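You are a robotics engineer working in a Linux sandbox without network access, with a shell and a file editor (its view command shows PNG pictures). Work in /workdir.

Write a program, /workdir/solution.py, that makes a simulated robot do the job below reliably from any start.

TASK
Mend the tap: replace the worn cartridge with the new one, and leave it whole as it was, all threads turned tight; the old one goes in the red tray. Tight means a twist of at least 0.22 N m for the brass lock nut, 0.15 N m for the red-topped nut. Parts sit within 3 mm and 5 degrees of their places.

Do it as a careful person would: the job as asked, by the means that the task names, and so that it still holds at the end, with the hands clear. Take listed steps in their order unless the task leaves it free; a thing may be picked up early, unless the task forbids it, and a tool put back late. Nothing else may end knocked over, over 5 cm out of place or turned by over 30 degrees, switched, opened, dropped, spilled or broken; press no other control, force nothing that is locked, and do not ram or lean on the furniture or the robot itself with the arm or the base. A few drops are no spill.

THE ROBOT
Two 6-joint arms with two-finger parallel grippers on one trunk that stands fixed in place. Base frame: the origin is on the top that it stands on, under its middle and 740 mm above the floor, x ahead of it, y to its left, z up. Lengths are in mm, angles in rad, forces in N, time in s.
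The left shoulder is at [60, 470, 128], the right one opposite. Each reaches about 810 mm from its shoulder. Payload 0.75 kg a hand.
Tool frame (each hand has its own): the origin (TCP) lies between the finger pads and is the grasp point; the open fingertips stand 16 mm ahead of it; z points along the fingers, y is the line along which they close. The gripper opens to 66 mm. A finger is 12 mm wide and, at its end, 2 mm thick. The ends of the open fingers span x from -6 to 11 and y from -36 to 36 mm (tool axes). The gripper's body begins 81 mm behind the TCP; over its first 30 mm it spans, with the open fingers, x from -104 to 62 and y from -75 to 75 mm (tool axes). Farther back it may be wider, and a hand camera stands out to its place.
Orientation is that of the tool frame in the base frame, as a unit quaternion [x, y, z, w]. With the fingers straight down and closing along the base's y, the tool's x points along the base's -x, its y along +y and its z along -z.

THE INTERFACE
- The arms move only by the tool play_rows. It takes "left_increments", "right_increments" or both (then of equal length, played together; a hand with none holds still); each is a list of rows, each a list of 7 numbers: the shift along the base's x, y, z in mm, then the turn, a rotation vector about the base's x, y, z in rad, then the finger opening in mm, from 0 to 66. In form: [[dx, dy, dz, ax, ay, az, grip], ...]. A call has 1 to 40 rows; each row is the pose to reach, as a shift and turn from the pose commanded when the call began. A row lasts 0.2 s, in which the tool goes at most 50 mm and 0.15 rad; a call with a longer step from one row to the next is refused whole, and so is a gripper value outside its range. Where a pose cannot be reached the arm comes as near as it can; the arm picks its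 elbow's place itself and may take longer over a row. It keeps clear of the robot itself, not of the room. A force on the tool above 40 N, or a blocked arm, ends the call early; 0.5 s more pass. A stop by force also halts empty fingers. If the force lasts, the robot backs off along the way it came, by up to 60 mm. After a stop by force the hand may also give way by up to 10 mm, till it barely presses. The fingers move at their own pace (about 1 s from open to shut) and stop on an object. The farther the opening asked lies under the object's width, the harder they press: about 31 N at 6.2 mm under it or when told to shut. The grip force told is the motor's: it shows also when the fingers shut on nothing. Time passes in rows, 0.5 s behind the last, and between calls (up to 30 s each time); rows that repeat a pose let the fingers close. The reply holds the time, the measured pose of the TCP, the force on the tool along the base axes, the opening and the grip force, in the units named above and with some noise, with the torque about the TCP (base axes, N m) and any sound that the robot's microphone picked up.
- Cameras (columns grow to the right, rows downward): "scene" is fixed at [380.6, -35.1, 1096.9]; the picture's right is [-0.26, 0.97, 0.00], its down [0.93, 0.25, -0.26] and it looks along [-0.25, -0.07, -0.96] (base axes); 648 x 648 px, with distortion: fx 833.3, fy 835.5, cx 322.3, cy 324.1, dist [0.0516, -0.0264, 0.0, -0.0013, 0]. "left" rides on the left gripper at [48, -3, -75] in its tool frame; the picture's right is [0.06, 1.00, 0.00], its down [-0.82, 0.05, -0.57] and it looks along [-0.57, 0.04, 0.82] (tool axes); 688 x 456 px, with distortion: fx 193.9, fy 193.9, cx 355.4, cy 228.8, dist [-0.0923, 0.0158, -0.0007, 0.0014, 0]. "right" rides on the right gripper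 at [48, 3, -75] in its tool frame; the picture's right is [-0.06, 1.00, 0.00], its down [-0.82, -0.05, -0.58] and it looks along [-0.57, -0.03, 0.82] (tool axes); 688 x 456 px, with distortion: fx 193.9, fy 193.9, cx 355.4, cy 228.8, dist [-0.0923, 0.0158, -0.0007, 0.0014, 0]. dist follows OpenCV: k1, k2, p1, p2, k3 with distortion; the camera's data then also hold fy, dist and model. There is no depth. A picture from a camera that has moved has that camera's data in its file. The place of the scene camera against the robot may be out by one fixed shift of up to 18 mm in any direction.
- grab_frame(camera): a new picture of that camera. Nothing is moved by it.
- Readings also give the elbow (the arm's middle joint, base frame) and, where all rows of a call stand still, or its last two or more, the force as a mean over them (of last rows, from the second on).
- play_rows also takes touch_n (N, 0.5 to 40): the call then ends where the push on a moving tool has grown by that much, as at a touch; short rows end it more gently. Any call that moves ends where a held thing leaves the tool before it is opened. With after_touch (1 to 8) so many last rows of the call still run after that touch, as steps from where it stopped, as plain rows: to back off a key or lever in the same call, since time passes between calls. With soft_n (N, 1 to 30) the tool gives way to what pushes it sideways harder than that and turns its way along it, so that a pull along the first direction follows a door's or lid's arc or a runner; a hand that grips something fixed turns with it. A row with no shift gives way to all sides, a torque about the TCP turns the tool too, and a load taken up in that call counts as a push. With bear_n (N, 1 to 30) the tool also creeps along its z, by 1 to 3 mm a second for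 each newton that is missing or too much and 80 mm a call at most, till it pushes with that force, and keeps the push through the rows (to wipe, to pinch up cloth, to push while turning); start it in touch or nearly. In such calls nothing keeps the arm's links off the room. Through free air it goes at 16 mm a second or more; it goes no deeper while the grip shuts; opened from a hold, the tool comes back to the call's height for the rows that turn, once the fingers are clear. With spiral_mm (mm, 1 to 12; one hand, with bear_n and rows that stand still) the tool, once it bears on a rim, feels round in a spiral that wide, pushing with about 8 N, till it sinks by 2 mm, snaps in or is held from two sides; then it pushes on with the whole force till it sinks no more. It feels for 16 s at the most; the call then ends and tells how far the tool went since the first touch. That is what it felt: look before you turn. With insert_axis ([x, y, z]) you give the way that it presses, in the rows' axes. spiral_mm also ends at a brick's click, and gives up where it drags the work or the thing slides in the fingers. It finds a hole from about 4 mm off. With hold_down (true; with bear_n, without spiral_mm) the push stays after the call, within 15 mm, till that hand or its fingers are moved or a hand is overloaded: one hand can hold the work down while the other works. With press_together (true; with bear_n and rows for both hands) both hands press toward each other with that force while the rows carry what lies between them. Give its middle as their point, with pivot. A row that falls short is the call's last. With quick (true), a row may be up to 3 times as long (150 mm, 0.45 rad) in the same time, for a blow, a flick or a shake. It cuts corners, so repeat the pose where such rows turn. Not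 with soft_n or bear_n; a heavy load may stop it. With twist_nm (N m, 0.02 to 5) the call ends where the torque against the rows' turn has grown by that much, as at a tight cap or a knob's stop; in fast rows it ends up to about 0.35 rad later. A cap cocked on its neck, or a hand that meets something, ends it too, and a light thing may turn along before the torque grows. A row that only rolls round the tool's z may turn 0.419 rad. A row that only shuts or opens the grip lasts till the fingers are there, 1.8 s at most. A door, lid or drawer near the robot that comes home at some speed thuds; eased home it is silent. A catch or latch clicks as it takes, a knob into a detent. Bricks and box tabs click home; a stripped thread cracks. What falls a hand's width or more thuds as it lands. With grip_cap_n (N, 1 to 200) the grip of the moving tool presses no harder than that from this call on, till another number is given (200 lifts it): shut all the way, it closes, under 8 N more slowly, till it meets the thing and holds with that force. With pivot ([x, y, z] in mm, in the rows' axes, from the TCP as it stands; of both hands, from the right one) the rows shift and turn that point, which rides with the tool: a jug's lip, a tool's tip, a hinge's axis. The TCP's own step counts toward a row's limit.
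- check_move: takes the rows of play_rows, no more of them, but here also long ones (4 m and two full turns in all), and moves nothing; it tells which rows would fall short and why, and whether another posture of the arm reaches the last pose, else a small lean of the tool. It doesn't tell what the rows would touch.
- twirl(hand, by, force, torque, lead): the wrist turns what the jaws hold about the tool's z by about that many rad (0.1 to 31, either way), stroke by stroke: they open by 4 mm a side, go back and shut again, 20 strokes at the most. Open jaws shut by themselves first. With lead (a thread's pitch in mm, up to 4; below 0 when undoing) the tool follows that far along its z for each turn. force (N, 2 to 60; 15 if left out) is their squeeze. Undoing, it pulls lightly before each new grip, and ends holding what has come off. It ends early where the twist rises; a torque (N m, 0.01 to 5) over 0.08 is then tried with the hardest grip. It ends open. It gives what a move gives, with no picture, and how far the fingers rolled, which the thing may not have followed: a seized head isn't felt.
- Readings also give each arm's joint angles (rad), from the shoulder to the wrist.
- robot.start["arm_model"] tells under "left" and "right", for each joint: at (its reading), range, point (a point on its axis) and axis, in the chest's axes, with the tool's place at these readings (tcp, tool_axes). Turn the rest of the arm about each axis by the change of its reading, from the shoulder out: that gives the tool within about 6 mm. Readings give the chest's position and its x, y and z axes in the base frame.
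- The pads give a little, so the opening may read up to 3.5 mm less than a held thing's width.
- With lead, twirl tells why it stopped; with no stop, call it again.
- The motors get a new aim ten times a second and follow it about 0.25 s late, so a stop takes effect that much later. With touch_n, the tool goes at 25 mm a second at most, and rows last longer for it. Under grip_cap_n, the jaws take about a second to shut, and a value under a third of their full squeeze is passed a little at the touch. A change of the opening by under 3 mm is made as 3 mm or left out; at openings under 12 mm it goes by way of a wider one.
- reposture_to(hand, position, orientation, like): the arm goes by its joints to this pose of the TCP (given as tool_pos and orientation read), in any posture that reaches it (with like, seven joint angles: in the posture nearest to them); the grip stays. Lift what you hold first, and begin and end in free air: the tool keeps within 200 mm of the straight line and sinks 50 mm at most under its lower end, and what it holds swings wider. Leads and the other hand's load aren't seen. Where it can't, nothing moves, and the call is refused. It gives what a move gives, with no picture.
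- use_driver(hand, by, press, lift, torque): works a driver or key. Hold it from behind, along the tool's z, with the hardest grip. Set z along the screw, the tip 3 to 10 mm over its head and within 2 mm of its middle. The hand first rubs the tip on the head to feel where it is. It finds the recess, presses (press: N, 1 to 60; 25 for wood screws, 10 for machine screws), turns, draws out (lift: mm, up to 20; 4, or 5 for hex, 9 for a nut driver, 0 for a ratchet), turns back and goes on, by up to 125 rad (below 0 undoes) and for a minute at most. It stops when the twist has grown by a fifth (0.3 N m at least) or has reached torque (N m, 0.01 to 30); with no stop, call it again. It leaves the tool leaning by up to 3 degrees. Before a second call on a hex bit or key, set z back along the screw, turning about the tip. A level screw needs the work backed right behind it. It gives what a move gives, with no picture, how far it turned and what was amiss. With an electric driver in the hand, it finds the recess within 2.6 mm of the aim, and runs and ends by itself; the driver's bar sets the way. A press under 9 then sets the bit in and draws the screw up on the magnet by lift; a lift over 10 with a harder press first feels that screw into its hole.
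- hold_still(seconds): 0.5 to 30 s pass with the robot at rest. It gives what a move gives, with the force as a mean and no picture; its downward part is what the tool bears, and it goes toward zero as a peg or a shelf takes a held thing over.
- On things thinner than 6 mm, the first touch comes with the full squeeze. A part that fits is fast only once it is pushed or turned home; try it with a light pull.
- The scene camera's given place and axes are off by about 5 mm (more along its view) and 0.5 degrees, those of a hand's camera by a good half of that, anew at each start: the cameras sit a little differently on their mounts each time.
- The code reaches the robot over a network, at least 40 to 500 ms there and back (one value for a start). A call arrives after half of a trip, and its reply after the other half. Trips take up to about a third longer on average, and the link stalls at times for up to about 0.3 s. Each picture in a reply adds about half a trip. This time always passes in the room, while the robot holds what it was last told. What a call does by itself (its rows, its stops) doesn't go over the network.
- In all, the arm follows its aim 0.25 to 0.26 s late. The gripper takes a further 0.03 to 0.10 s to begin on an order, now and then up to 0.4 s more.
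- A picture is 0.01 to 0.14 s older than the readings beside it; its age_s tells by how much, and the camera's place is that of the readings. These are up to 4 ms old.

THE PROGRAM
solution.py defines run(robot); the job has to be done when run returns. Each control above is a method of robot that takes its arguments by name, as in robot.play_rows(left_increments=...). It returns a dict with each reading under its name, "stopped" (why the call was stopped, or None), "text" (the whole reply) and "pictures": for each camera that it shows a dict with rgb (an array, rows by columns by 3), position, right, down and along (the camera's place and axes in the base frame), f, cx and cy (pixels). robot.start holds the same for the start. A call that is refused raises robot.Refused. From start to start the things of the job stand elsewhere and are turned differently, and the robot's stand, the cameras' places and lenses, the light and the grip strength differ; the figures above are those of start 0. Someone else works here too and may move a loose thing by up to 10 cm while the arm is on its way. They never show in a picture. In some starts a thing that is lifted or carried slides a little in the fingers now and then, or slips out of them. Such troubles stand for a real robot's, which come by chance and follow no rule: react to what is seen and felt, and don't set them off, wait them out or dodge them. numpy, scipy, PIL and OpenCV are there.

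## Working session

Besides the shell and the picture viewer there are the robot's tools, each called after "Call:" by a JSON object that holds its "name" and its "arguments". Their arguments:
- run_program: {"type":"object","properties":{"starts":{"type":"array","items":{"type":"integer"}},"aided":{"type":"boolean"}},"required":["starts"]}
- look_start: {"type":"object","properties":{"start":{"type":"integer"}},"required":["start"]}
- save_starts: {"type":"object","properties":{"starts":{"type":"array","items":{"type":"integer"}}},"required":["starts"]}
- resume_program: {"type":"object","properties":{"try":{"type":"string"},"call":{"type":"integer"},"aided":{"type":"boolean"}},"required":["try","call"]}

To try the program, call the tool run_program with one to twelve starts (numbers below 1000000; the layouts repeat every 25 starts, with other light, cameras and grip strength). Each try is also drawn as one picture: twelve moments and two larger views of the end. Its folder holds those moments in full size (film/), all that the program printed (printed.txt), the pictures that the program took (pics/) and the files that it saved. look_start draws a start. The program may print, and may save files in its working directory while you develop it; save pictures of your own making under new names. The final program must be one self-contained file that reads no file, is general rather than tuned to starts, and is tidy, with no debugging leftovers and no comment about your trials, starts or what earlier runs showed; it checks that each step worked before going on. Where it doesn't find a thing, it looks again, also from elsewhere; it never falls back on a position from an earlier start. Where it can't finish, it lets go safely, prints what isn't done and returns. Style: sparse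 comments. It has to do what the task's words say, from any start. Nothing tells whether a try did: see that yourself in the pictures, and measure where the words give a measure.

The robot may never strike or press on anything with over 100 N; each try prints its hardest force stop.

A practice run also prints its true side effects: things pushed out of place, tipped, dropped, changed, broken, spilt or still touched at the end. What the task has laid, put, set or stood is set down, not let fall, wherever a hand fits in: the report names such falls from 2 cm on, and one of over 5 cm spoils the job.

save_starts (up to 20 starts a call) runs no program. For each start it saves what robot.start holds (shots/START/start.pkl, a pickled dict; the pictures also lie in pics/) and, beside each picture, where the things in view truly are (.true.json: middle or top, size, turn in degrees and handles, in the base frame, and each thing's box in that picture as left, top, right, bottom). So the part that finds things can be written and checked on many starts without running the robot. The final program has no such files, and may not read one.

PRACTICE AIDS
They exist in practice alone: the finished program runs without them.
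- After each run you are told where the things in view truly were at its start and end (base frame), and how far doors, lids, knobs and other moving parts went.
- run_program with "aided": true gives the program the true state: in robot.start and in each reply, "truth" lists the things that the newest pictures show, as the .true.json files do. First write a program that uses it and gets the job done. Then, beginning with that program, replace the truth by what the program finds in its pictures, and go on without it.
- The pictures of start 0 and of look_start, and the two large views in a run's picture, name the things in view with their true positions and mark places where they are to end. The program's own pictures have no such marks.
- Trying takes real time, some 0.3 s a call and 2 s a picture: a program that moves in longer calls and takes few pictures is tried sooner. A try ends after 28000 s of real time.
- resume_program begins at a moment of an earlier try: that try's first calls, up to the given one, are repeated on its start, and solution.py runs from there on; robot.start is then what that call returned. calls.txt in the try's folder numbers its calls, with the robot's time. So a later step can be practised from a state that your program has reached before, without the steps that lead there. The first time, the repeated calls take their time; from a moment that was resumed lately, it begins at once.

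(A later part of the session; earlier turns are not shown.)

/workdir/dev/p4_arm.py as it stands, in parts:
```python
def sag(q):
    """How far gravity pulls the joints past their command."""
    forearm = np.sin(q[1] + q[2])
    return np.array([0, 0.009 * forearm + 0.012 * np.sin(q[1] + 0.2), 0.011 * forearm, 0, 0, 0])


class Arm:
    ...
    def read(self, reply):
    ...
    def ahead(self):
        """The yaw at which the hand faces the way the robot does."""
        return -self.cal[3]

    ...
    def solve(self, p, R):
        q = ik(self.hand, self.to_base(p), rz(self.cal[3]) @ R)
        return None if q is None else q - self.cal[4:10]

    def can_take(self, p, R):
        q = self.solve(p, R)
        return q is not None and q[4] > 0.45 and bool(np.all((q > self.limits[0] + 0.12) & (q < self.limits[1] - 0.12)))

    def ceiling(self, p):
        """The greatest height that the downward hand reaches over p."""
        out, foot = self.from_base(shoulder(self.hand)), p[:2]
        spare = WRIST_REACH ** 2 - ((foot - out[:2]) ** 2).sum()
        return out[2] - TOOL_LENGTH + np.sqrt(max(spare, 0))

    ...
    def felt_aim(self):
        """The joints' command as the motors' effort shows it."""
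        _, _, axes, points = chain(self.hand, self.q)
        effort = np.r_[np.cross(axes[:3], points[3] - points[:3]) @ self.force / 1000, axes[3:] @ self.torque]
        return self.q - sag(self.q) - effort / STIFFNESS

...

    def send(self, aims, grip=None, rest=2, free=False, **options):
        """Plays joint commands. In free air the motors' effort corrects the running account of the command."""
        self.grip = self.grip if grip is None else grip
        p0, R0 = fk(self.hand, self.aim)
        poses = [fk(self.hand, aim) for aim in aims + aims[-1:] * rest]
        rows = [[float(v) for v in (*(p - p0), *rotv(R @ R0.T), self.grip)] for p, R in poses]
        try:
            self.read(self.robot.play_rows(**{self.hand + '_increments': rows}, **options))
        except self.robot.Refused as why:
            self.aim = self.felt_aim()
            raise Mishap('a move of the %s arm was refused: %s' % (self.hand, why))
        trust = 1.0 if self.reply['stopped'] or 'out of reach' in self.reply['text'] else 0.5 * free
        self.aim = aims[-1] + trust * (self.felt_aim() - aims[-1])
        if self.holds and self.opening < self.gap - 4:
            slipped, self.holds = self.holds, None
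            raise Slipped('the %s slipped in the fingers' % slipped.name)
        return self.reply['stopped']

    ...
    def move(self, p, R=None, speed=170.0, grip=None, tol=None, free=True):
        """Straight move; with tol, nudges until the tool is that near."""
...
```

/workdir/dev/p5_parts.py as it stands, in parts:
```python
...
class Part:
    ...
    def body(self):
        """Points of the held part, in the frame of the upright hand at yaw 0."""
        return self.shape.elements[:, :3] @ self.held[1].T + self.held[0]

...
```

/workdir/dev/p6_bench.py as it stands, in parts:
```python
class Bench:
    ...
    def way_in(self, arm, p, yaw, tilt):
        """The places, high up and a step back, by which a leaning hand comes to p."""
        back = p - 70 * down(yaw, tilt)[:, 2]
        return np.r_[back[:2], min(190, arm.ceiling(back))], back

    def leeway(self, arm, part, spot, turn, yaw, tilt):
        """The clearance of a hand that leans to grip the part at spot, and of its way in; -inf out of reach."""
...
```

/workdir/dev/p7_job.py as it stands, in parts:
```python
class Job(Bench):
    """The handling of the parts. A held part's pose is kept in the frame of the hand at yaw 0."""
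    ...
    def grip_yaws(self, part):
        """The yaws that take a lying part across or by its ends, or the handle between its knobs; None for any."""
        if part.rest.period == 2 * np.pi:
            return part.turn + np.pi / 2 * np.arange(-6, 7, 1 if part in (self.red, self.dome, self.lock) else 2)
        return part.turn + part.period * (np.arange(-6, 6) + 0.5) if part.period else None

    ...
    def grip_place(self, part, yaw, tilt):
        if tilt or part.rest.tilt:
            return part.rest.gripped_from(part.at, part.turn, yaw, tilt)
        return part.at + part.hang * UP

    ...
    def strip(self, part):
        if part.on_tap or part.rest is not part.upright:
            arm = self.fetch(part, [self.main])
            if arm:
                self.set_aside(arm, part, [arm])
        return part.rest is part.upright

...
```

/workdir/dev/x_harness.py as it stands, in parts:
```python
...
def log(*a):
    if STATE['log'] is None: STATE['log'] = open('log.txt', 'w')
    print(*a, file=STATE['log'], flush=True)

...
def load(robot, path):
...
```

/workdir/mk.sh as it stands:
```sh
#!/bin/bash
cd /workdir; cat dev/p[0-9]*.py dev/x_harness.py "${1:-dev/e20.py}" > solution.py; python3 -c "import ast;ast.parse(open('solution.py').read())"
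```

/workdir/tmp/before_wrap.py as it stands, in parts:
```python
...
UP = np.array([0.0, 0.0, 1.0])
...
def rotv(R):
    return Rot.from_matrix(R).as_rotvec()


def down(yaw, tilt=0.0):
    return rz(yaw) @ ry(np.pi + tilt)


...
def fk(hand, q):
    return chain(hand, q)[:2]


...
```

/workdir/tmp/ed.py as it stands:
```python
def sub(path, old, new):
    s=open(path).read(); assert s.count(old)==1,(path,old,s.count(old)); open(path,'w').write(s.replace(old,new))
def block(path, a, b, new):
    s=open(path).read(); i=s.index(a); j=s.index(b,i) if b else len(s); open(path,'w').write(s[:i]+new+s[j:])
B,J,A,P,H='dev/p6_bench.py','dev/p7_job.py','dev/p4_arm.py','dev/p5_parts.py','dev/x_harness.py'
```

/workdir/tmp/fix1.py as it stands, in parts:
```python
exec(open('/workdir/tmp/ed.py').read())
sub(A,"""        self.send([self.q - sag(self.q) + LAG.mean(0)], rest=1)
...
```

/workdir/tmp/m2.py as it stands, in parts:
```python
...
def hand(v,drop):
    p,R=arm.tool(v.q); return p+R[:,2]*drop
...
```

```bash
cd /workdir; cat tmp/lg.sh; for s in 276 280 285 287; do echo "=== $s"; grep -E "INJECT|====|   see |perched|LOOK .*(close_in|set_down)" runs/073_start$s/log.txt | awk '/====/{p=($0 ~ /red-topped/ || ($0 ~ /cross/ && FILENAME=="x"))} p' | grep -v LOOK | cut -c1-130; done
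```

```text
#!/bin/bash
# lg.sh run from to [fit]
f=/workdir/runs/$1/log.txt
awk -v a=$2 -v b=$3 '/^#/{n=substr($1,2)+0} n>=a && n<=b' $f | { if [ -z "$4" ]; then grep -v "^     fit"; else cat; fi; } | sed -e 's/ t=[0-9]* / /' -e 's/  */ /g' | cut -c1-${W:-200}
=== 276
==== 0 strip red-topped nut
  INJECT red-topped nut call<send<move<travel<approach from [  0.  -0. 194.] row 3
   perched red-topped nut 0.36
   see red-topped nut 0.42
   see red-topped nut 0.42
   see red-topped nut 0.46 [105.  263.5   3.9] tilt 3.14 turn -0.00
   see red-topped nut 0.42
   see red-topped nut 0.42
   perched red-topped nut 0.36
   see red-topped nut 0.42
   see red-topped nut 0.42
   see red-topped nut 0.42
   see red-topped nut 0.42
   see red-topped nut 0.42
   see red-topped nut 0.42
   see red-topped nut 0.42
   see red-topped nut 0.42
   see red-topped nut 0.42
   see red-topped nut 0.44 [107.5 267.3   3.9] tilt 3.14 turn -0.00
   see red-topped nut 0.42
   see red-topped nut 0.42
   perched red-topped nut 0.36
   see red-topped nut 0.42
   see red-topped nut 0.42
   see red-topped nut 0.42
   see red-topped nut 0.42
   see red-topped nut 0.42 [ -6.6 276.5   4. ] tilt 0.00 turn -0.00
==== 9 fit red-topped nut
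   see red-topped nut 0.42
   see red-topped nut 0.42
   perched red-topped nut 0.36
   see red-topped nut 0.79 [-76.7 -40.3   0. ] tilt 1.57 turn 2.23
   see red-topped nut 1.33 [-75.  -37.2  -0. ] tilt 1.57 turn 2.23
   perched red-topped nut 0.36
   see red-topped nut 0.74 [-76.8 -40.   -0. ] tilt 1.57 turn 2.23
   see red-topped nut 0.61 [-75.7 -35.    0. ] tilt 1.57 turn 2.24
   perched red-topped nut 0.36
   see red-topped nut 0.81 [-76.7 -40.1   0. ] tilt 1.57 turn 2.24
   perched red-topped nut 0.36
   see red-topped nut 0.80 [-76.7 -40.1  -0. ] tilt 1.57 turn 2.23
=== 280
==== 0 strip red-topped nut
  INJECT red-topped nut call<send<move<travel<look_from from [ -1.   1. 198.] row 4
   perched red-topped nut 0.36
   see red-topped nut 0.66 [-70.8  62.6  -0. ] tilt 0.00 turn 0.00
==== 9 fit red-topped nut
   see red-topped nut 1.18 [-70.9  62.1   0. ] tilt 0.00 turn 0.00
   perched red-topped nut 0.36
   see red-topped nut 0.66 [-70.6  62.5  -0. ] tilt 0.00 turn 0.00
   see red-topped nut 1.22 [-70.1  62.3  -0. ] tilt 0.00 turn 0.00
   perched red-topped nut 0.36
   see red-topped nut 0.66 [-70.5  62.4  -0. ] tilt 0.00 turn 0.00
   see red-topped nut 1.19 [-71.   62.2   0. ] tilt 0.00 turn 0.00
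   perched red-topped nut 0.36
   see red-topped nut 0.66 [-70.5  62.6  -0. ] tilt 0.00 turn 0.00
   see red-topped nut 0.68 [-70.3  62.4  -0. ] tilt 0.00 turn 0.00
   perched red-topped nut 0.36
   see red-topped nut 0.67 [-70.5  62.5  -0. ] tilt 0.00 turn 0.00
   see red-topped nut 0.42
   see red-topped nut 0.42
   perched red-topped nut 0.36
   see red-topped nut 0.66 [-70.8  62.5  -0. ] tilt 0.00 turn 0.00
=== 285
==== 0 strip red-topped nut
  INJECT red-topped nut call<send<move<travel<approach from [ -0.   0. 197.] row 11
   perched red-topped nut 0.36
   see red-topped nut 0.42
   see red-topped nut 0.42
   see red-topped nut 0.42
   see red-topped nut 0.66 [-228.6   -0.1   -0. ] tilt 1.57 turn 3.14
   perched red-topped nut 0.36
   see red-topped nut 0.43 [-226.4   -0.9   -0. ] tilt 3.14 turn 3.14
   perched red-topped nut 0.36
   see red-topped nut 0.42
   see red-topped nut 0.42
   see red-topped nut 0.42
   see red-topped nut 0.42
   see red-topped nut 0.48 [-226.5   -5.4   -0. ] tilt 3.14 turn 3.14
   perched red-topped nut 0.36
   see red-topped nut 0.42
   see red-topped nut 0.42
   see red-topped nut 0.42
   see red-topped nut 0.67 [-228.4   -0.2   -0. ] tilt 1.57 turn 3.12
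   perched red-topped nut 0.36
   see red-topped nut 0.42
   see red-topped nut 0.42
   see red-topped nut 0.42
   see red-topped nut 0.58 [-228.6   -0.5   -0. ] tilt 1.57 turn 3.16
   perched red-topped nut 0.36
   see red-topped nut 0.42
   see red-topped nut 0.42
   see red-topped nut 0.42
   see red-topped nut 0.62 [-228.3   -0.1   -0. ] tilt 1.57 turn -3.13
   perched red-topped nut 0.36
   see red-topped nut 0.42
   see red-topped nut 0.42
   see red-topped nut 0.42
   see red-topped nut 0.65 [-228.7   -0.2   -0. ] tilt 1.57 turn -3.13
   perched red-topped nut 0.36
   see red-topped nut 0.42
   see red-topped nut 0.42
   see red-topped nut 0.44 [-222.6    4.7   -0. ] tilt 3.14 turn -3.13
   perched red-topped nut 0.36
   see red-topped nut 0.42
   see red-topped nut 0.42
   see red-topped nut 0.42
   see red-topped nut 0.64 [-228.4   -0.6   -0. ] tilt 1.57 turn -3.12
==== 9 fit red-topped nut
   see red-topped nut 0.42
   see red-topped nut 0.42
   see red-topped nut 0.42
   see red-topped nut 0.48 [ 53.4 178.4   4. ] tilt 3.14 turn -3.12
   see red-topped nut 0.42
   see red-topped nut 0.42
   perched red-topped nut 0.36
   see red-topped nut 0.43 [ 76.  195.4   4. ] tilt 1.57 turn -0.48
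   see red-topped nut 0.42
   see red-topped nut 0.42
   perched red-topped nut 0.36
   see red-topped nut 0.53 [ 73.7 191.3   4. ] tilt 1.57 turn -0.55
   see red-topped nut 0.42
   see red-topped nut 0.42
   perched red-topped nut 0.36
   see red-topped nut 0.42
   see red-topped nut 0.42
   see red-topped nut 0.74 [-227.1    2.9   -0. ] tilt 1.57 turn -3.40
=== 287
==== 0 strip red-topped nut
  INJECT red-topped nut call<send<move<travel<approach from [ -0.   0. 195.] row 4
   perched red-topped nut 0.36
   see red-topped nut 0.59 [-57.2  29.2  -0. ] tilt 1.57 turn -0.44
   perched red-topped nut 0.36
   see red-topped nut 0.60 [-56.7  27.3  -0. ] tilt 1.57 turn -0.50
   perched red-topped nut 0.36
   see red-topped nut 0.67 [-56.5  27.9   0. ] tilt 1.57 turn -0.48
==== 9 fit red-topped nut
   see red-topped nut 0.42
   see red-topped nut 0.58 [-57.1  34.4  -0. ] tilt 3.14 turn -0.48
   see red-topped nut 0.51 [-52.3  18.    0. ] tilt 1.57 turn -0.58
   see red-topped nut 0.51 [-52.5  19.3  -0. ] tilt 1.57 turn -0.62
   perched red-topped nut 0.36
   see red-topped nut 0.54 [-55.3  24.8  -0. ] tilt 1.57 turn -0.50
```

```bash
cd /workdir; grep -h "arm would mee" runs/073_start*/log.txt | sed 's/.*the arm would/the arm would/' | cut -c1-220 | sort | uniq -c | sort -rn | head -8
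```

```text
      6 the arm would meet the robot's body; short by 4.0 mm and 0.017 rad)"]
      6 the arm would meet the robot's body; short by 4.0 mm and 0.0 rad)"]
      4 the arm would meet the robot's body; short by 8.0 mm and 0.0 rad)"]
      4 the arm would meet the robot's body; short by 6.0 mm and 0.017 rad)"]
      4 the arm would meet the robot's body; short by 5.0 mm and 0.017 rad)"]
      3 the arm would meet the robot's body; short by 9.0 mm and 0.017 rad)"]
      3 the arm would meet the robot's body; short by 7.0 mm and 0.0 rad)"]
      3 the arm would meet the robot's body; short by 5.0 mm and 0.0 rad)"]
```

```bash
cd /workdir; cat > dev/e28.py <<'EOF'


def run(robot):
    job = Job(robot); arm = job.arms[0]
    arm.move([200, -150, 250], down(0))
    first = True
    for spot in ((44, -38, 22), (14, -85, 27), (58, -21, 14)):
        print(spot)
        for tilt in (-0.8, -0.4, 0, 0.4, 0.8):
            out = []
            for yaw in np.arange(-6, 7) / 2:
                p, R = np.array(spot, float), down(yaw, tilt)
                if not arm.can_take(p, R): out.append('  .'); continue
                p0, R0 = fk('right', arm.aim)
                rows = [[*map(float, (*(q - p0), *rotv(Q @ R0.T))), 37.0] for q, Q in (([200, -150, 250], down(yaw / 2)), (p - 70 * R[:, 2], R), (p, R))]
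                try: r = robot.check_move(right_increments=rows)
                except robot.Refused as e: print(e); out.append('  R'); continue
                if first or (tilt == 0 and yaw in (0, -1.5) and spot[0] == 44): print({k: v for k, v in r.items()}); first = False
                import re
                m = re.findall(r'row 3[^;]*; short by ([\d.]+)', r['text'])
                out.append('%3d' % float(m[0]) if m else '  ?' if 'short' in r['text'] else '  0')
            print('%4.1f' % tilt, ''.join(out))
EOF
./mk.sh dev/e28.py; W=190 tmp/lg.sh 073_start280 658 666;  W=190 tmp/lg.sh 073_start287 93 99;  W=190 tmp/lg.sh 073_start288 313 318
```

```text
#658 r move<travel<close_in p=[-44.2 55.5 207.3] tilt=[-0.1 0.1] yaw=-0.25 open=39.2 gf=0 F=[ -0. -10.5 -4.3] Mz=-0.15 dev=[ 4 8 -10 0 3 -6] 
#659 r move<travel<close_in p=[-44.2 55.7 189.3] tilt=[-0. -0.1] yaw=-0.25 open=39.2 gf=0 F=[0.8 1.2 3.2] Mz=0.13 dev=[ 4 6 7 -1 -2 7] 
#660 r move<close_in<pick p=[-42.1 55.3 188.2] tilt=[-17.6 4.6] yaw=-0.25 open=39.2 gf=0 F=[ 1.5 11.1 2. ] Mz=-0.06 dev=[ -4 -12 4 4 1 -3] 
#661 r move<close_in<pick p=[-47.4 56.7 90.1] tilt=[-18.1 4.6] yaw=-0.25 open=39.2 gf=0 F=[-1. 1.1 6.8] Mz=-0.12 dev=[ -5 13 13 1 -6 -12] 
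#662 LOOK fit red-topped nut close_in<pick<fetch [('new cartr', [115.0, -100.0, 120.0], 63.0, 0), ('cross han', [116.0, -100.0, 138.0], 106.0, 0), ('brass loc', [115.0, -100.0, 95.0], -82.0,
 see red-topped nut 1.18 [-70.9 62.1 0. ] tilt 0.00 turn 0.00
#663 r move<close_in<pick p=[-56.6 61.6 76.3] tilt=[-17.8 5.7] yaw=-0.25 open=39.2 gf=0 F=[ 3.7 -3. 24.8] Mz=-0.11 dev=[ 25 67 39 10 -7 -15] ["right hand out of reach, approached as far as t
#664 r slack<release<recover p=[-50.5 68.9 86.1] tilt=[-16.9 8.4] yaw=-0.26 open=39.2 gf=0 F=[-0.5 0.7 -5.2] Mz=0.02 dev=[ 8 15 7 3 22 2] 
#665 r fingers<release<recover p=[-50.6 69.2 87.5] tilt=[-16.9 8.6] yaw=-0.26 open=47.2 gf=0 F=[-0.7 1.1 -4.7] Mz=0.09 dev=[ 8 19 7 3 23 2] 
#666 r move<rise<recover p=[-46.2 79.9 212.5] tilt=[-16.1 12.1] yaw=-0.28 open=47.2 gf=0 F=[-0. 0.6 -4.9] Mz=0.07 dev=[ 5 -9 12 0 8 3] 
#93 LOOK strip red-topped nut look_from<recover<carry_out [('new cartr', [188.0, -115.0, 44.0], 123.0, 0), ('cross han', [115.0, -50.0, 138.0], 90.0, 0), ('gold dome', [115.0, -50.0, 99.0], 
 see red-topped nut 0.59 [-57.2 29.2 -0. ] tilt 1.57 turn -0.44
#94 r move<travel<close_in p=[-11.5 6.2 199.7] tilt=[-0. 0.1] yaw=-0.44 open=39.1 gf=0 F=[ -1.1 -11.6 -4.5] Mz=0.11 dev=[ -3 10 -13 0 2 7] 
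#95 r move<travel<close_in p=[-10.8 7.1 190.7] tilt=[0.1 0.1] yaw=-0.44 open=39.1 gf=0 F=[1. 1.5 3.7] Mz=0.09 dev=[ 6 8 7 -1 -2 4] 
#96 r move<close_in<pick p=[ -9.2 6.7 187.7] tilt=[-31.4 14.8] yaw=-0.44 open=39.1 gf=0 F=[0.1 2.6 3.2] Mz=-0.11 dev=[-4 5 6 5 0 -2] 
#97 r move<close_in<pick p=[-19.6 17.8 142.6] tilt=[-32.6 19. ] yaw=-0.45 open=39.8 gf=3 F=[-2. -0.5 -3.4] Mz=0.08 dev=[-10 -7 -7 0 0 6] stopped in row 7 (right hand): the force on the tool 
#98 r slack<release<recover p=[-19.4 17.7 142.6] tilt=[-32.6 19. ] yaw=-0.45 open=39.8 gf=2 F=[-2.5 -1.7 -1.3] Mz=0.04 dev=[ 1 -2 -1 0 0 0] ['stops so far: 1, the hardest at 47 N']
#99 r fingers<release<recover p=[-19.5 15.8 142. ] tilt=[-32.6 18.4] yaw=-0.45 open=47.6 gf=0 F=[-1.4 -4.8 -0.3] Mz=-0.06 dev=[ 0 -3 1 10 -10 -1] ['stops so far: 1, the hardest at 47 N']
#313 l move<travel<close_in p=[ -0.1 0.1 208.1] tilt=[-0.1 -0. ] yaw=0.01 open=46.7 gf=0 F=[ 0. 9.1 -3.8] Mz=-0.13 dev=[ 5 6 -7 -2 1 1] 
#314 l move<travel<close_in p=[ 85.6 41.2 206.6] tilt=[0.1 0.2] yaw=-0.00 open=62.6 gf=0 F=[ 3.2 -10.2 2.8] Mz=0.09 dev=[ -3 -13 7 1 -3 -2] 
#315 l move<travel<close_in p=[ 84.1 41.7 122.1] tilt=[0.1 0.1] yaw=0.00 open=62.6 gf=0 F=[ 1.3 -0.8 3.3] Mz=-0.11 dev=[ 5 8 6 2 -3 5] 
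#316 LOOK fit lock nut close_in<pick<fetch [('new cartr', [115.0, 50.0, 120.0], 159.0, 0), ('cross han', [53.0, 227.0, 14.0], 51.0, 0), ('brass loc', [199.0, 92.0, 15.0], -98.0, 0), ('gold d
 see lock nut 0.79 [84.5 41.2 -0.1] tilt 0.00 turn -0.00
#317 l move<close_in<pick p=[84.2 42.2 79.7] tilt=[ 0.5 -1. ] yaw=-0.01 open=62.3 gf=0 F=[-0.8 5.2 0.3] Mz=-0.02 dev=[ 5 6 -4 -2 3 0] stopped in row 6 (left hand): the force on the tool pass
#318 l slack<release<recover p=[84. 42.1 79.8] tilt=[ 0.4 -1.1] yaw=-0.00 open=62.1 gf=0 F=[ 1. -0.4 0.4] Mz=-0.17 dev=[ 1 -2 -2 -3 1 0] ['stops so far: 1, the hardest at 51 N']
```

Call:
{"name": "run_program", "arguments": {"starts": [280], "aided": true}}

```text
start 280: the program ran to its end; ended at 11 s after 126 calls; force stops 0; side effects: none; picture: runs/074_start280/film.png
truly, at the start (base frame, mm): new cartridge middle [188.0, -200.0, 44.0], turned 58.0 degrees; cross handle middle [115.0, -100.0, 138.0], turned 90.0 degrees; gold dome cover middle [115.0, -100.0, 99.0], turned 90.0 degrees; red-topped nut top [-135.0, -100.0, 0.0], turned 90.0 degrees; scrap tray top [175.0, 149.0, 4.0], turned 55.0 degrees
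truly, at the end (base frame, mm): new cartridge middle [188.0, -200.0, 44.0], turned 58.0 degrees; cross handle middle [115.0, -100.0, 138.0], turned 90.0 degrees; gold dome cover middle [115.0, -100.0, 99.0], turned 90.0 degrees; red-topped nut top [-135.0, -100.0, 0.0], turned 90.0 degrees; scrap tray top [175.0, 149.0, 4.0], turned 55.0 degrees; red tray middle [175.0, 149.0, 15.0], turned 55.0 degrees
 58.0, 'tilt': 0, 'foot_top_z': [0.0, 88.0]}, {'name': 'cross handle', 'centre': [115.0, -100.0, 138.0], 'size': [59.0, 59.0, 28.0], 'yaw': 90.0, 'tilt': 0, 'foot_top_z': [124.0, 152.0]}, {'name': 'gold dome cover', 'centre': [115.0, -100.0, 99.0], 'size': [57.0, 57.0, 40.0], 'yaw': 90.0, 'tilt': 0, 'foot_top_z': [79.0, 119.0]}, {'name': 'red-topped nut', 'top': [-135.0, -100.0, 0.0], 'size': [1280.0, 880.0], 'yaw': 90.0}, {'name': 'scrap tray', 'top': [175.0, 149.0, 4.0], 'size': [134.0, 134.0], 'yaw': 55.0}, {'name': 'red tray', 'centre': [175.0, 149.0, 15.0], 'size': [140.0, 140.0, 30.0], 'yaw': 55.0, 'tilt': 0, 'foot_top_z': [0.0, 30.0]}], 'pictures': {}}
-0.8   .  .  .  .  ?  ?  ?  ? 65  .  .  0 26
-0.4   .  .  .  .  ?  ?  ?  ? 72 48 17 11 34
{'stopped': None, 'text': "right hand would fall short: row 2, 3 (row 2: the arm would meet the robot's body; short by 3.0 mm and 0.0 rad; no clear posture reaches the last pose from here)", 'right hand would fall short': "row 2, 3 (row 2: the arm would meet the robot's body; short by 3.0 mm and 0.0 rad; no clear posture reaches the last pose from here)", 'truth': [{'name': 'new cartridge', 'centre': [188.0, -200.0, 44.0], 'size': [32.0, 32.0, 88.0], 'yaw': 58.0, 'tilt': 0, 'foot_top_z': [0.0, 88.0]}, {'name': 'cross handle', 'centre': [115.0, -100.0, 138.0], 'size': [59.0, 59.0, 28.0], 'yaw': 90.0, 'tilt': 0, 'foot_top_z':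 [124.0, 152.0]}, {'name': 'gold dome cover', 'centre': [115.0, -100.0, 99.0], 'size': [57.0, 57.0, 40.0], 'yaw': 90.0, 'tilt': 0, 'foot_top_z': [79.0, 119.0]}, {'name': 'red-topped nut', 'top': [-135.0, -100.0, 0.0], 'size': [1280.0, 880.0], 'yaw': 90.0}, {'name': 'scrap tray', 'top': [175.0, 149.0, 4.0], 'size': [134.0, 134.0], 'yaw': 55.0}, {'name': 'red tray', 'centre': [175.0, 149.0, 15.0], 'size': [140.0, 140.0, 30.0], 'yaw': 55.0, 'tilt': 0, 'foot_top_z': [0.0, 30.0]}], 'pictures': {}}
 0.0   .  .  .  . 47 71  ?  ?  ?  ? 44  ?  ?
 0.4   .  .  .  . 28 13 47 57  ?  ?  ?  ?  ?
 0.8   .  .  .  . 20  7 39 57  ?  .  ?  ?  ?
(14, -85, 27)
-0.8   .  .  .  .  ?  ? 56 17  0  .  .  0 23
-0.4   .  .  .  .  ?  ?  ? 28  0  .  0  0 28
 0.0   .  .  .  .  0 34 58  ? 12 36  ?  ? 45
 0.4   .  .  .  .  0 12 41 58  ?  ?  ?  ?  ?
 0.8   .  .  .  .  0 12 35 54  ?  ?  ?  ?  ?
(58, -21, 14)
-0.8   .  .  .  .  ?  ?  ?  ?  ?  .  .  0  0
-0.4   .  .  .  .  ?  ?  ?  ?  ? 60 46  6  4
 0.0   .  .  .  . 58 54 61  ?  ?  ? 70  ?  ?
 0.4   .  .  .  . 50  0 12 54 67  ?  ?  ?  ?
 0.8   .  .  .  . 33  0  0 44  ?  .  .  ?  ?
```

```bash
cd /workdir; python3 - <<'EOF'
exec(open('/workdir/tmp/ed.py').read())
sub(A, """    def send(self, aims, grip=None, rest=2, free=False, **options):
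        \"\"\"Plays joint commands. In free air the motors' effort corrects the running account of the command.\"\"\"
        self.grip = self.grip if grip is None else grip
        p0, R0 = fk(self.hand, self.aim)
        poses = [fk(self.hand, aim) for aim in aims + aims[-1:] * rest]
        rows = [[float(v) for v in (*(p - p0), *rotv(R @ R0.T), self.grip)] for p, R in poses]
        try:
            self.read(self.robot.play_rows(**{self.hand + '_increments': rows}, **options))
""", """    def rows(self, aims, grip):
        p0, R0 = fk(self.hand, self.aim)
        poses = [fk(self.hand, aim) for aim in aims]
        return {self.hand + '_increments': [[float(v) for v in (*(p - p0), *rotv(R @ R0.T), grip)] for p, R in poses]}

    def allowed(self, poses, grip):
        \"\"\"Whether the robot would go through these poses without meeting its own body.\"\"\"
        path = [self.solve(p, R) for p, R in poses]
        if any(q is None for q in path):
            return False
        return 'fall short' not in self.robot.check_move(**self.rows([q - sag(q) for q in path], grip))['text']

    def send(self, aims, grip=None, rest=2, free=False, **options):
        \"\"\"Plays joint commands. In free air the motors' effort corrects the running account of the command.\"\"\"
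        self.grip = self.grip if grip is None else grip
        try:
            self.read(self.robot.play_rows(**self.rows(aims + aims[-1:] * rest, self.grip), **options))
""")
EOF
cat > dev/e28.py <<'EOF'


def run(robot):
    for name, k, at, rest, turn in (('073_start280', 9, (-70.9, 62.1, 0), 0, 0), ('073_start276', 9, (-76.7, -40.1, 0), 1, 2.23), ('073_start287', 1, (-57, 28, 0), 1, -0.48), ('073_start285', 2, (-101, -35, 0), 0, None)):
        job = load(robot, '/workdir/runs/%s/s%d.pkl' % (name, k))
        part = job.handle if turn is None else job.red
        if turn is None:
            l = [l for l in open('/workdir/runs/%s/log.txt' % name) if l.startswith('   see cross')][3]; print(l.strip())
            turn = float(l.split()[-1]); rest = 3 + 1 if 'tilt 3.14' in l else 0
        part.at, part.rest, part.turn, part.on_tap = np.array(at, float), ([part.upright] + part.toppled)[rest], turn, False
        for arm in job.arms:
            arm.read(robot.start); arm.aim = arm.felt_aim()
            options = job.grip_yaws(part)
            options = arm.ahead() + np.arange(-11, 12) / 4 if options is None else options
            c = sorted([(job.leeway(arm, part, part.at, part.turn, yaw, tilt), yaw, tilt) for yaw in options for tilt in (-0.82, -0.66, -0.5, -0.33, -0.16, 0, 0.16, 0.33, 0.5, 0.66)], reverse=True)
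            out = []
            for gap, yaw, tilt in [x for x in c if x[0] > -22][:30]:
                p = job.grip_place(part, yaw, tilt); R = down(yaw, tilt)
                high, back = job.way_in(arm, p, yaw, tilt)
                over = np.r_[0, 0, min(200, arm.ceiling(0 * UP))]
                ok = arm.allowed([(over, down((yaw + arm.yaw()) / 2)), (high, down(yaw)), (high, R), (back, R), (p, R)], part.opening)
                out.append('%s%d(%.2f,%.2f)' % ('*' if ok else '', gap, yaw, tilt))
            print(name[-3:], arm.hand[0], len(out), 'best', out[:2], 'ok', [o for o in out if o[0] == '*'][:6])
EOF
./mk.sh dev/e28.py
```

```text
(no output)
```

Call:
{"name": "run_program", "arguments": {"starts": [280], "aided": true}}

```text
start 280: the program ran to its end; ended at 3 s after 42 calls; force stops 0; side effects: none; picture: runs/075_start280/film.png
truly, at the start (base frame, mm): new cartridge middle [188.0, -200.0, 44.0], turned 58.0 degrees; cross handle middle [115.0, -100.0, 138.0], turned 90.0 degrees; gold dome cover middle [115.0, -100.0, 99.0], turned 90.0 degrees; red-topped nut top [-135.0, -100.0, 0.0], turned 90.0 degrees; scrap tray top [175.0, 149.0, 4.0], turned 55.0 degrees
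truly, at the end (base frame, mm): new cartridge middle [188.0, -200.0, 44.0], turned 58.0 degrees; cross handle middle [115.0, -100.0, 138.0], turned 90.0 degrees; gold dome cover middle [115.0, -100.0, 99.0], turned 90.0 degrees; red-topped nut top [-135.0, -100.0, 0.0], turned 90.0 degrees; scrap tray top [175.0, 149.0, 4.0], turned 55.0 degrees
280 r 18 best ['-15(-0.25,0.33)', '-17(-0.00,0.16)'] ok []
280 l 5 best ['*-16(-0.22,0.33)', '*-18(-0.22,0.16)'] ok ['*-16(-0.22,0.33)', '*-18(-0.22,0.16)']
276 r 9 best ['*-19(2.23,-0.82)', '-20(2.23,-0.50)'] ok ['*-19(2.23,-0.82)', '*-20(-0.91,0.66)', '*-20(-0.91,0.50)']
276 l 1 best ['*-20(-0.91,0.16)'] ok ['*-20(-0.91,0.16)']
287 r 0 best [] ok []
287 l 0 best [] ok []
see cross handle 0.79 [-100.   -35.5    0. ] tilt 3.14 turn 0.64
285 r 8 best ['-15(-0.15,0.33)', '-15(3.00,-0.50)'] ok ['*-16(1.43,-0.33)', '*-16(1.43,-0.16)']
285 l 1 best ['*-16(-1.72,0.00)'] ok ['*-16(-1.72,0.00)']
```

```bash
cd /workdir; python3 - <<'EOF'
exec(open('/workdir/tmp/ed.py').read())
sub('dev/e28.py', "        for arm in job.arms:\n", "        job.columns = (lambda f: lambda *a: f(*a)[8:])(job.columns)\n        for arm in job.arms:\n")
sub('dev/e28.py', "x[0] > -22][:30]", "x[0] > -8][:60]")
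EOF
./mk.sh dev/e28.py
```

```text
(no output)
```

Call:
{"name": "run_program", "arguments": {"starts": [280], "aided": true}}

```text
start 280: the program ran to its end; ended at 5 s after 74 calls; force stops 0; side effects: none; picture: runs/076_start280/film.png
truly, at the start (base frame, mm): new cartridge middle [188.0, -200.0, 44.0], turned 58.0 degrees; cross handle middle [115.0, -100.0, 138.0], turned 90.0 degrees; gold dome cover middle [115.0, -100.0, 99.0], turned 90.0 degrees; red-topped nut top [-135.0, -100.0, 0.0], turned 90.0 degrees; scrap tray top [175.0, 149.0, 4.0], turned 55.0 degrees
truly, at the end (base frame, mm): new cartridge middle [188.0, -200.0, 44.0], turned 58.0 degrees; cross handle middle [115.0, -100.0, 138.0], turned 90.0 degrees; gold dome cover middle [115.0, -100.0, 99.0], turned 90.0 degrees; red-topped nut top [-135.0, -100.0, 0.0], turned 90.0 degrees; scrap tray top [175.0, 149.0, 4.0], turned 55.0 degrees
280 r 27 best ['7(2.75,0.16)', '6(2.50,0.16)'] ok []
280 l 18 best ['2(-0.47,-0.82)', '1(-0.47,-0.50)'] ok []
276 r 2 best ['-7(0.66,-0.82)', '-7(0.66,-0.50)'] ok []
276 l 2 best ['-2(-2.48,0.16)', '-7(-2.48,0.00)'] ok []
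287 r 0 best [] ok []
287 l 0 best [] ok []
see cross handle 0.79 [-100.   -35.5    0. ] tilt 3.14 turn 0.64
285 r 17 best ['28(3.00,0.50)', '28(3.00,0.33)'] ok ['*1(1.43,-0.16)', '*1(1.43,-0.33)']
285 l 8 best ['25(-0.15,-0.82)', '25(-0.15,-0.66)'] ok ['*-1(-1.72,0.00)']
```

```bash
cd /workdir; cat tmp/drops.py | head -30; cat > tmp/t4.py <<'EOF'
import glob, re, pickle, numpy as np
np.set_printoptions(precision=0, suppress=True)
for f in sorted(glob.glob('/workdir/runs/065_start*/s4.pkl')):
    d = pickle.load(open(f, 'rb')); cal = d['arms'][d['main']]['cal']
    print(f.split('/')[3][-3:], 'rl'[d['main']], 'tap', cal[:2], ' '.join('%s%s' % (p['name'][:3], p['at'][:2]) for p in d['parts'] if p['at'] is not None and p['name'][:3] != 'wor'))
EOF
python3 tmp/t4.py
```

```text
import sys,re,glob,ast,collections
for d in sorted(glob.glob('/workdir/runs/%s_start*'%sys.argv[1])):
    L=open(d+'/log.txt').read().split('\n'); P=open(d+'/printed.txt').read()
    steps=[];cur=None
    for l in L:
        m=re.match(r'#(\d+)',l)
        if l.startswith('===='): cur=dict(name=l[5:],first=None,slips=[],see=[]); steps.append(cur)
        elif cur is None: continue
        elif m:
            n=int(m[1]); cur['last']=n; cur['first']=cur['first'] or n
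            if 'injected slip' in l or 'left the tool' in l: cur['slips'].append('%d%s@%s'%(n,'' if 'injected' in l else 'N',re.search(r'p=\[(.*?)\]',l)[1].split()[2])); cur['want']=1
        elif cur.get('want') and re.match(r'   (see|cocked|on tap)',l):
            mm=re.search(r'see .*?(\d\.\d\d) \[(.*?)\] tilt (\S+)',l)
            if mm: cur['see'].append('%s t%s'%(','.join(str(round(float(x))) for x in mm[2].split()),mm[3])); cur['want']=0
    for s in steps:
        bad=('SKIPPED '+s['name'][2:]) in P or (s is steps[-1] and 'FAILED' in P)
        if s['slips'] or bad: print(d[-3:],'%-24s'%s['name'],'BAD' if bad else 'ok ','%d-%d'%(s['first'] or 0,s.get('last',0)),' '.join(s['slips']),'|',' ; '.join(s['see']))
262 r tap [109. -48.] red[-100. -110.] cro[  -1. -161.] dom[-100. -192.] loc[-170.  -79.] new[ 74. -63.]
263 l tap [105.  48.] red[-102.  109.] cro[-41. 150.] dom[-131.  191.] loc[-153.   79.] new[ 96. -50.]
264 r tap [108.   2.] red[ -60. -140.] cro[  18. -162.] dom[-151. -130.] loc[ -79. -218.] new[ 119. -137.]
265 r tap [120.   2.] red[  -1. -161.] cro[ -80. -140.] dom[-180. -130.] loc[  81. -130.] new[ -70. -227.]
266 r tap [127.  -4.] red[ -61. -140.] cro[  19. -161.] dom[-150. -132.] loc[ -82. -220.] new[ 95. -85.]
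267 r tap [ 115. -101.] red[-129.  -39.] cro[ -90. -121.] dom[  20. -160.] loc[-188.  -98.] new[ 97. -61.]
268 l tap [ 6. 98.] red[-90. 120.] cro[-90. 200.] dom[-190.  171.] loc[-111.   30.] new[128. -65.]
269 l tap [108.  99.] red[-132.   38.] cro[-92. 122.] dom[-191.  100.] loc[-191.  202.] new[  47. -131.]
270 l tap [120.  48.] red[-109.   99.] cro[-130.  181.] dom[101. 111.] loc[-180.   81.] new[  81. -141.]
271 r tap [112. -99.] red[-129.  -40.] cro[ -90. -121.] dom[  10. -160.] loc[-209.  -21.] new[116. -45.]
272 l tap [111.  47.] red[-102.  109.] cro[-182.   78.] dom[-101.  191.] loc[-201.  200.] new[  46. -141.]
275 r tap [108. -47.] red[-102. -114.] cro[ 100. -204.] dom[  -0. -163.] loc[-180.  -82.] new[   1. -250.]
```

```bash
cd /workdir; python3 tmp/drops.py 073 | cut -c1-170 | head -80
```

```text
276 0 strip red-topped nut   ok  42-165 88@191.9 | 105,264,4 t3.14
276 1 strip cross handle     ok  166-209 179@201.4 | -60,-141,0 t0.00
276 3 strip lock nut         ok  236-324 315@204.5 | -109,-153,0 t0.00
276 4 scrap worn cartridge   ok  325-404 338@149.3 | -109,152,0 t0.00
276 5 fit new cartridge      ok  405-551 417@154.7 | 54,-345,0 t1.57
276 8 fit cross handle       ok  709-762 723@199.9 | 
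276 9 fit red-topped nut     BAD 763-839  | 
277 0 strip red-topped nut   ok  42-93 85@196. | -94,-191,0 t0.00
277 2 strip dome cover       ok  117-162 129@205. | -150,-130,0 t0.00
277 3 strip lock nut         ok  163-255 227@196.7 | 0,-259,0 t0.00
277 5 fit new cartridge      ok  287-323 311@118.6 | 
277 6 fit lock nut           BAD 324-380 335@200.8 | 
277 9 fit red-topped nut     ok  448-545 456@207.8 | -92,-190,0 t0.00
278 0 strip red-topped nut   ok  42-158 85@197.8 | 145,-176,0 t1.57
278 1 strip cross handle     ok  159-199 168@204.3 | -138,-141,0 t0.00
278 2 strip dome cover       ok  200-238 210@205.7 | -39,-220,0 t0.00
278 4 scrap worn cartridge   ok  310-377 323@142.7 | 69,132,0 t0.00
278 6 fit lock nut           ok  409-666 434@207.1 560N@96.8 | 39,-157,0 t1.57 ; 190,-174,0 t0.00
278 8 fit cross handle       ok  708-764 728@180.1 | 
280 0 strip red-topped nut   ok  37-96 87@198.4 | -71,63,0 t0.00
280 1 strip cross handle     ok  97-137 106@204.7 | -132,-28,0 t0.00
280 2 strip dome cover       ok  138-231 150@205.9 | -177,-216,0 t3.14
280 4 scrap worn cartridge   ok  295-421 308@176.6 | 20,161,0 t1.57
280 8 fit cross handle       ok  577-656 586@213.9 | -52,-110,0 t0.60
280 9 fit red-topped nut     BAD 657-747  | 
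281 0 strip red-topped nut   ok  38-120 93@196.5 | -100,109,0 t0.00
281 1 strip cross handle     ok  121-162 133@202.9 | -101,190,0 t0.00
281 2 strip dome cover       ok  163-204 173@206.8 | 110,100,0 t0.00
281 3 strip lock nut         ok  205-287 256@178.9 | -200,210,0 t0.00
281 4 scrap worn cartridge   ok  288-352 299@149.9 | -141,67,0 t0.00
281 5 fit new cartridge      ok  353-405 366@152.9 | 132,-168,0 t0.00
281 6 fit lock nut           ok  406-514 420@175.2 | 
281 7 fit dome cover         ok  515-572 525@197.2 | 97,105,0 t0.00
281 9 fit red-topped nut     ok  601-754 610@209.5 | -100,128,0 t1.57
282 0 strip red-topped nut   ok  38-95 87@87.2 | -53,-131,0 t0.00
282 2 strip dome cover       ok  120-156 130@191.4 | 30,-161,0 t0.00
282 3 strip lock nut         ok  157-238 208@154.5 | -170,-30,0 t0.00
282 4 scrap worn cartridge   ok  239-335 249@144.4 | 112,-99,0 t0.00
282 5 fit new cartridge      ok  336-488 349@154.5 | -84,-99,0 t1.57
282 6 fit lock nut           ok  489-582 498@205.7 | -182,-29,0 t0.00
282 7 fit dome cover         ok  583-641 598@156.8 | 
282 9 fit red-topped nut     ok  670-745 687@176.3 | 
283 2 strip dome cover       ok  117-160 127@207.1 | -211,-19,0 t0.00
283 3 strip lock nut         ok  161-400 215@205. | 16,-258,0 t3.14
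283 4 scrap worn cartridge   ok  401-510 411@175.8 | 90,-196,0 t0.00
283 6 fit lock nut           ok  541-648 550@204.3 | -180,-120,0 t0.00
283 7 fit dome cover         ok  649-710 661@204.9 | -81,-7,0 t0.00
283 8 fit cross handle       ok  711-793 723@215.4 | -83,-221,0 t0.00
283 9 fit red-topped nut     ok  794-989 812@195.8 | -269,-70,0 t3.14
284 0 strip red-topped nut   ok  42-119 90@193.5 | -40,-149,0 t0.00
284 3 strip lock nut         ok  171-238 226@200.8 | 143,-243,0 t0.00
284 5 fit new cartridge      ok  271-351 284@153.6 | 101,-109,0 t0.00
284 7 fit dome cover         ok  444-540 454@202.7 | -19,-138,0 t1.57
285 0 strip red-topped nut   BAD 42-254 85@197. | -229,0,0 t1.57
285 1 strip cross handle     BAD 255-382 266@202.9 | -101,-36,0 t3.14
285 2 strip dome cover       ok  383-424 392@190.2 | -111,-102,0 t0.00
285 3 strip lock nut         ok  425-500 474@194.3 | -51,-182,0 t0.00
285 6 fit lock nut           ok  560-662 571@195.3 | -54,-190,0 t0.00
285 7 fit dome cover         ok  663-721 672@196.6 | -119,-113,0 t0.00
285 8 fit cross handle       BAD 722-726  | 
285 9 fit red-topped nut     BAD 727-788  | 
287 0 strip red-topped nut   BAD 41-120 85@196.4 | -57,29,0 t1.57
287 1 strip cross handle     BAD 121-177 132@215.8 | 
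287 3 strip lock nut         ok  205-283 255@205.6 | -1,-160,0 t0.00
287 5 fit new cartridge      ok  316-471 329@155.2 | 59,-115,0 t1.57
287 7 fit dome cover         ok  559-620 572@179.8 | 
287 8 fit cross handle       BAD 621-656  | 
287 9 fit red-topped nut     BAD 658-690  | 
288 3 strip lock nut         ok  160-217 208@201.5 | 84,41,0 t0.00
288 4 scrap worn cartridge   ok  218-284 228@150.1 | -142,167,0 t0.00
288 7 fit dome cover         ok  468-525 478@204.9 | -130,59,0 t0.00
288 8 fit cross handle       ok  526-573 535@212.5 | -63,178,0 t0.00
288 9 fit red-topped nut     ok  574-778 584@207. | -27,110,0 t3.14
294 0 strip red-topped nut   ok  37-121 89@199. | -132,39,0 t0.00
294 2 strip dome cover       ok  145-187 156@208.3 | -190,100,0 t0.00
294 5 fit new cartridge      ok  283-346 301@133.4 | -199,200,0 t0.00
294 8 fit cross handle       ok  472-538 503@206.7 | 
294 9 fit red-topped nut     ok  539-639 547@208.6 | -129,37,0 t0.00
```

```bash
cd /workdir; grep -h "dropped\|set down" -r runs/0[5-7]*/printed.txt | head -3; grep -E "====|INJECT|release" runs/073_start283/log.txt | grep -v slack | sed -e 's/ t=[0-9]* / /' -e 's/  */ /g' | cut -c1-125 | sed -n '1,200p' | grep -v regrip
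```

```text
==== 0 strip red-topped nut
#90 r fingers<release<set_down p=[-127.8 -39.7 19.3] tilt=[0.5 0. ] yaw=-0.79 open=39.3 gf=0 F=[ 1.1 -2.7 0.6] Mz=0.05 dev=[ 
==== 1 strip cross handle
#114 r fingers<release<set_down p=[ -89.3 -116.9 26.6] tilt=[ 0.1 -0. ] yaw=0.01 open=49.1 gf=0 F=[-0. -5.2 0.9] Mz=-0.02 dev
==== 2 strip dome cover
 INJECT dome cover call<send<move<take_off<fetch from [ -2. -1. 115.] row 13
#129 r fingers<release<recover p=[ -0.8 0.3 207.3] tilt=[-0. 0.4] yaw=0.01 open=66.0 gf=0 F=[0.3 3. 0.2] Mz=-0.11 dev=[ 0 -3 
#158 r fingers<release<set_down p=[-210.7 -20.2 30.5] tilt=[ 0.1 -0.4] yaw=0.00 open=65.8 gf=0 F=[ 1.8 -3.7 -0.8] Mz=0.08 dev
==== 3 strip lock nut
 INJECT lock nut call<send<move<travel<approach from [ -1. -1. 204.] row 14
#217 r fingers<release<recover p=[ -0.9 -138.7 205.3] tilt=[0.2 0.1] yaw=0.16 open=62.4 gf=0 F=[-0.6 0.9 -0.6] Mz=-0.08 dev=[
#234 r fingers<release<recover p=[ 21.4 -252.5 53.4] tilt=[-25.5 -23.9] yaw=0.75 open=66.0 gf=0 F=[ 1.3 3.4 -1.9] Mz=-0.11 de
#255 r fingers<release<recover p=[ 21.6 -252.9 53.5] tilt=[-25.6 -23.9] yaw=0.75 open=66.0 gf=0 F=[-1.3 0.1 -1.2] Mz=0.05 dev
#296 r fingers<release<set_down p=[ 123.3 -189.9 18.3] tilt=[-19. -0.2] yaw=0.01 open=62.9 gf=0 F=[ 1.2 0.2 -0.4] Mz=-0.04 de
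#329 r fingers<release<set_down p=[ -6.3 -149. 29.5] tilt=[40.7 11.5] yaw=0.27 open=62.9 gf=0 F=[-2.1 1.4 -0.9] Mz=-0.09 dev=
#359 r fingers<release<set_down p=[ 93. -199.1 28.1] tilt=[0.3 0.1] yaw=-0.75 open=62.4 gf=0 F=[-0.8 -0.4 -1.4] Mz=0.03 dev=[
#396 r fingers<release<set_down p=[-192. -121. 25.] tilt=[22.4 36. ] yaw=1.01 open=62.9 gf=0 F=[ 3. -0.9 -0.6] Mz=0.08 dev=[ 
==== 4 scrap worn cartridge
 INJECT worn cartridge call<send<move<travel<look_from from [ -2. 1. 143.] row 0
#415 r fingers<release<recover p=[ -3.4 3.6 176.5] tilt=[-0. 0.3] yaw=-0.00 open=46.3 gf=0 F=[ 0.1 2.3 -1. ] Mz=-0.02 dev=[ 0
#445 r fingers<release<set_down p=[ 94.9 -199.3 30.8] tilt=[-23.3 9.9] yaw=2.76 open=46.5 gf=0 F=[-2.2 -2.1 1.2] Mz=0.12 dev=
#476 r fingers<release<set_down p=[110.2 90.5 38.2] tilt=[0.2 0.3] yaw=0.80 open=46.5 gf=0 F=[ 0.3 0. -0.6] Mz=0.05 dev=[ 0 -
#508 l fingers<release<set_down p=[ -0.1 233.1 43.8] tilt=[ 0. -0.5] yaw=0.52 open=46.5 gf=0 F=[-0.2 -1.6 -0.7] Mz=0.05 dev=[
==== 5 fit new cartridge
#538 r fingers<release<fit p=[ -0.5 -1.2 113.5] tilt=[ 0.1 -0.4] yaw=0.01 open=46.3 gf=0 F=[ 0.1 -2.2 -1.7] Mz=0.06 dev=[ 0 0
==== 6 fit lock nut
 INJECT lock nut call<send<move<travel<put_on from [-192. -121. 25.] row 6
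#552 r fingers<release<recover p=[-190.4 -120.7 204. ] tilt=[-0.5 0.5] yaw=-0.60 open=62.7 gf=0 F=[-1.6 2.3 1.2] Mz=-0.02 dev
#646 r fingers<release<screw_on p=[ -1.9 0.9 108.9] tilt=[-0.2 0.3] yaw=-0.01 open=62.7 gf=0 F=[0.3 5.6 0.8] Mz=-0.10 dev=[ 1
==== 7 fit dome cover
 INJECT dome cover call<send<move<travel<put_on from [-211. -20. 205.] row 5
#663 r fingers<release<recover p=[ -6.9 0.3 205.6] tilt=[0.2 0.1] yaw=0.01 open=65.5 gf=0 F=[ 0.2 -0.5 -1. ] Mz=0.02 dev=[-1 
#699 r fingers<release<fit p=[ -0.9 -0.1 108.1] tilt=[0.1 0.2] yaw=-0.50 open=65.8 gf=0 F=[ 0.2 0. -1. ] Mz=0.02 dev=[-1 -2 -
==== 8 fit cross handle
 INJECT cross handle call<send<move<travel<put_on from [ -93. -117. 216.] row 7
#725 r fingers<release<recover p=[ 0.2 -1.7 215.6] tilt=[ 0.3 -0.1] yaw=0.79 open=49.1 gf=0 F=[ 0.5 0.4 -0.4] Mz=0.05 dev=[ 0
#761 r fingers<release<set_down p=[ -32.8 -148.9 23.3] tilt=[-34.4 9.1] yaw=-0.25 open=49.4 gf=0 F=[ 2. 1. -2.3] Mz=0.04 dev=
#791 r fingers<release<fit p=[ 1.2 -2.5 149.3] tilt=[-0.1 -0.3] yaw=-0.77 open=49.1 gf=0 F=[-0.8 -3.2 -2. ] Mz=-0.02 dev=[ 0 
==== 9 fit red-topped nut
 INJECT red-topped nut call<send<move<rise<pick from [-201. 2. 195.] row 9
#814 r fingers<release<recover p=[-197.4 4.6 195.8] tilt=[0. 0.4] yaw=0.76 open=39.0 gf=0 F=[-1.3 2.5 0.2] Mz=-0.02 dev=[ 1 -
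#856 r fingers<release<set_down p=[ -92.8 -135.5 20. ] tilt=[41. -9.6] yaw=-0.24 open=39.8 gf=0 F=[ 1.4 -1.2 0.4] Mz=0.15 dev
#899 r fingers<release<set_down p=[-131.8 -40.9 21.4] tilt=[31.4 29.2] yaw=0.76 open=39.3 gf=0 F=[ 2.5 -2.8 2.1] Mz=-0.08 dev
#982 r fingers<release<screw_on p=[ 0.3 0.5 173. ] tilt=[ 0.3 -0. ] yaw=-0.33 open=39.3 gf=0 F=[0.7 4.2 0.3] Mz=0.03 dev=[-2 
#986 r fingers<release<stand_down p=[ 0.9 0.6 192.6] tilt=[0.6 0.3] yaw=-0.33 open=66.0 gf=0 F=[1. 2.7 0.1] Mz=0.06 dev=[ 0 -
```

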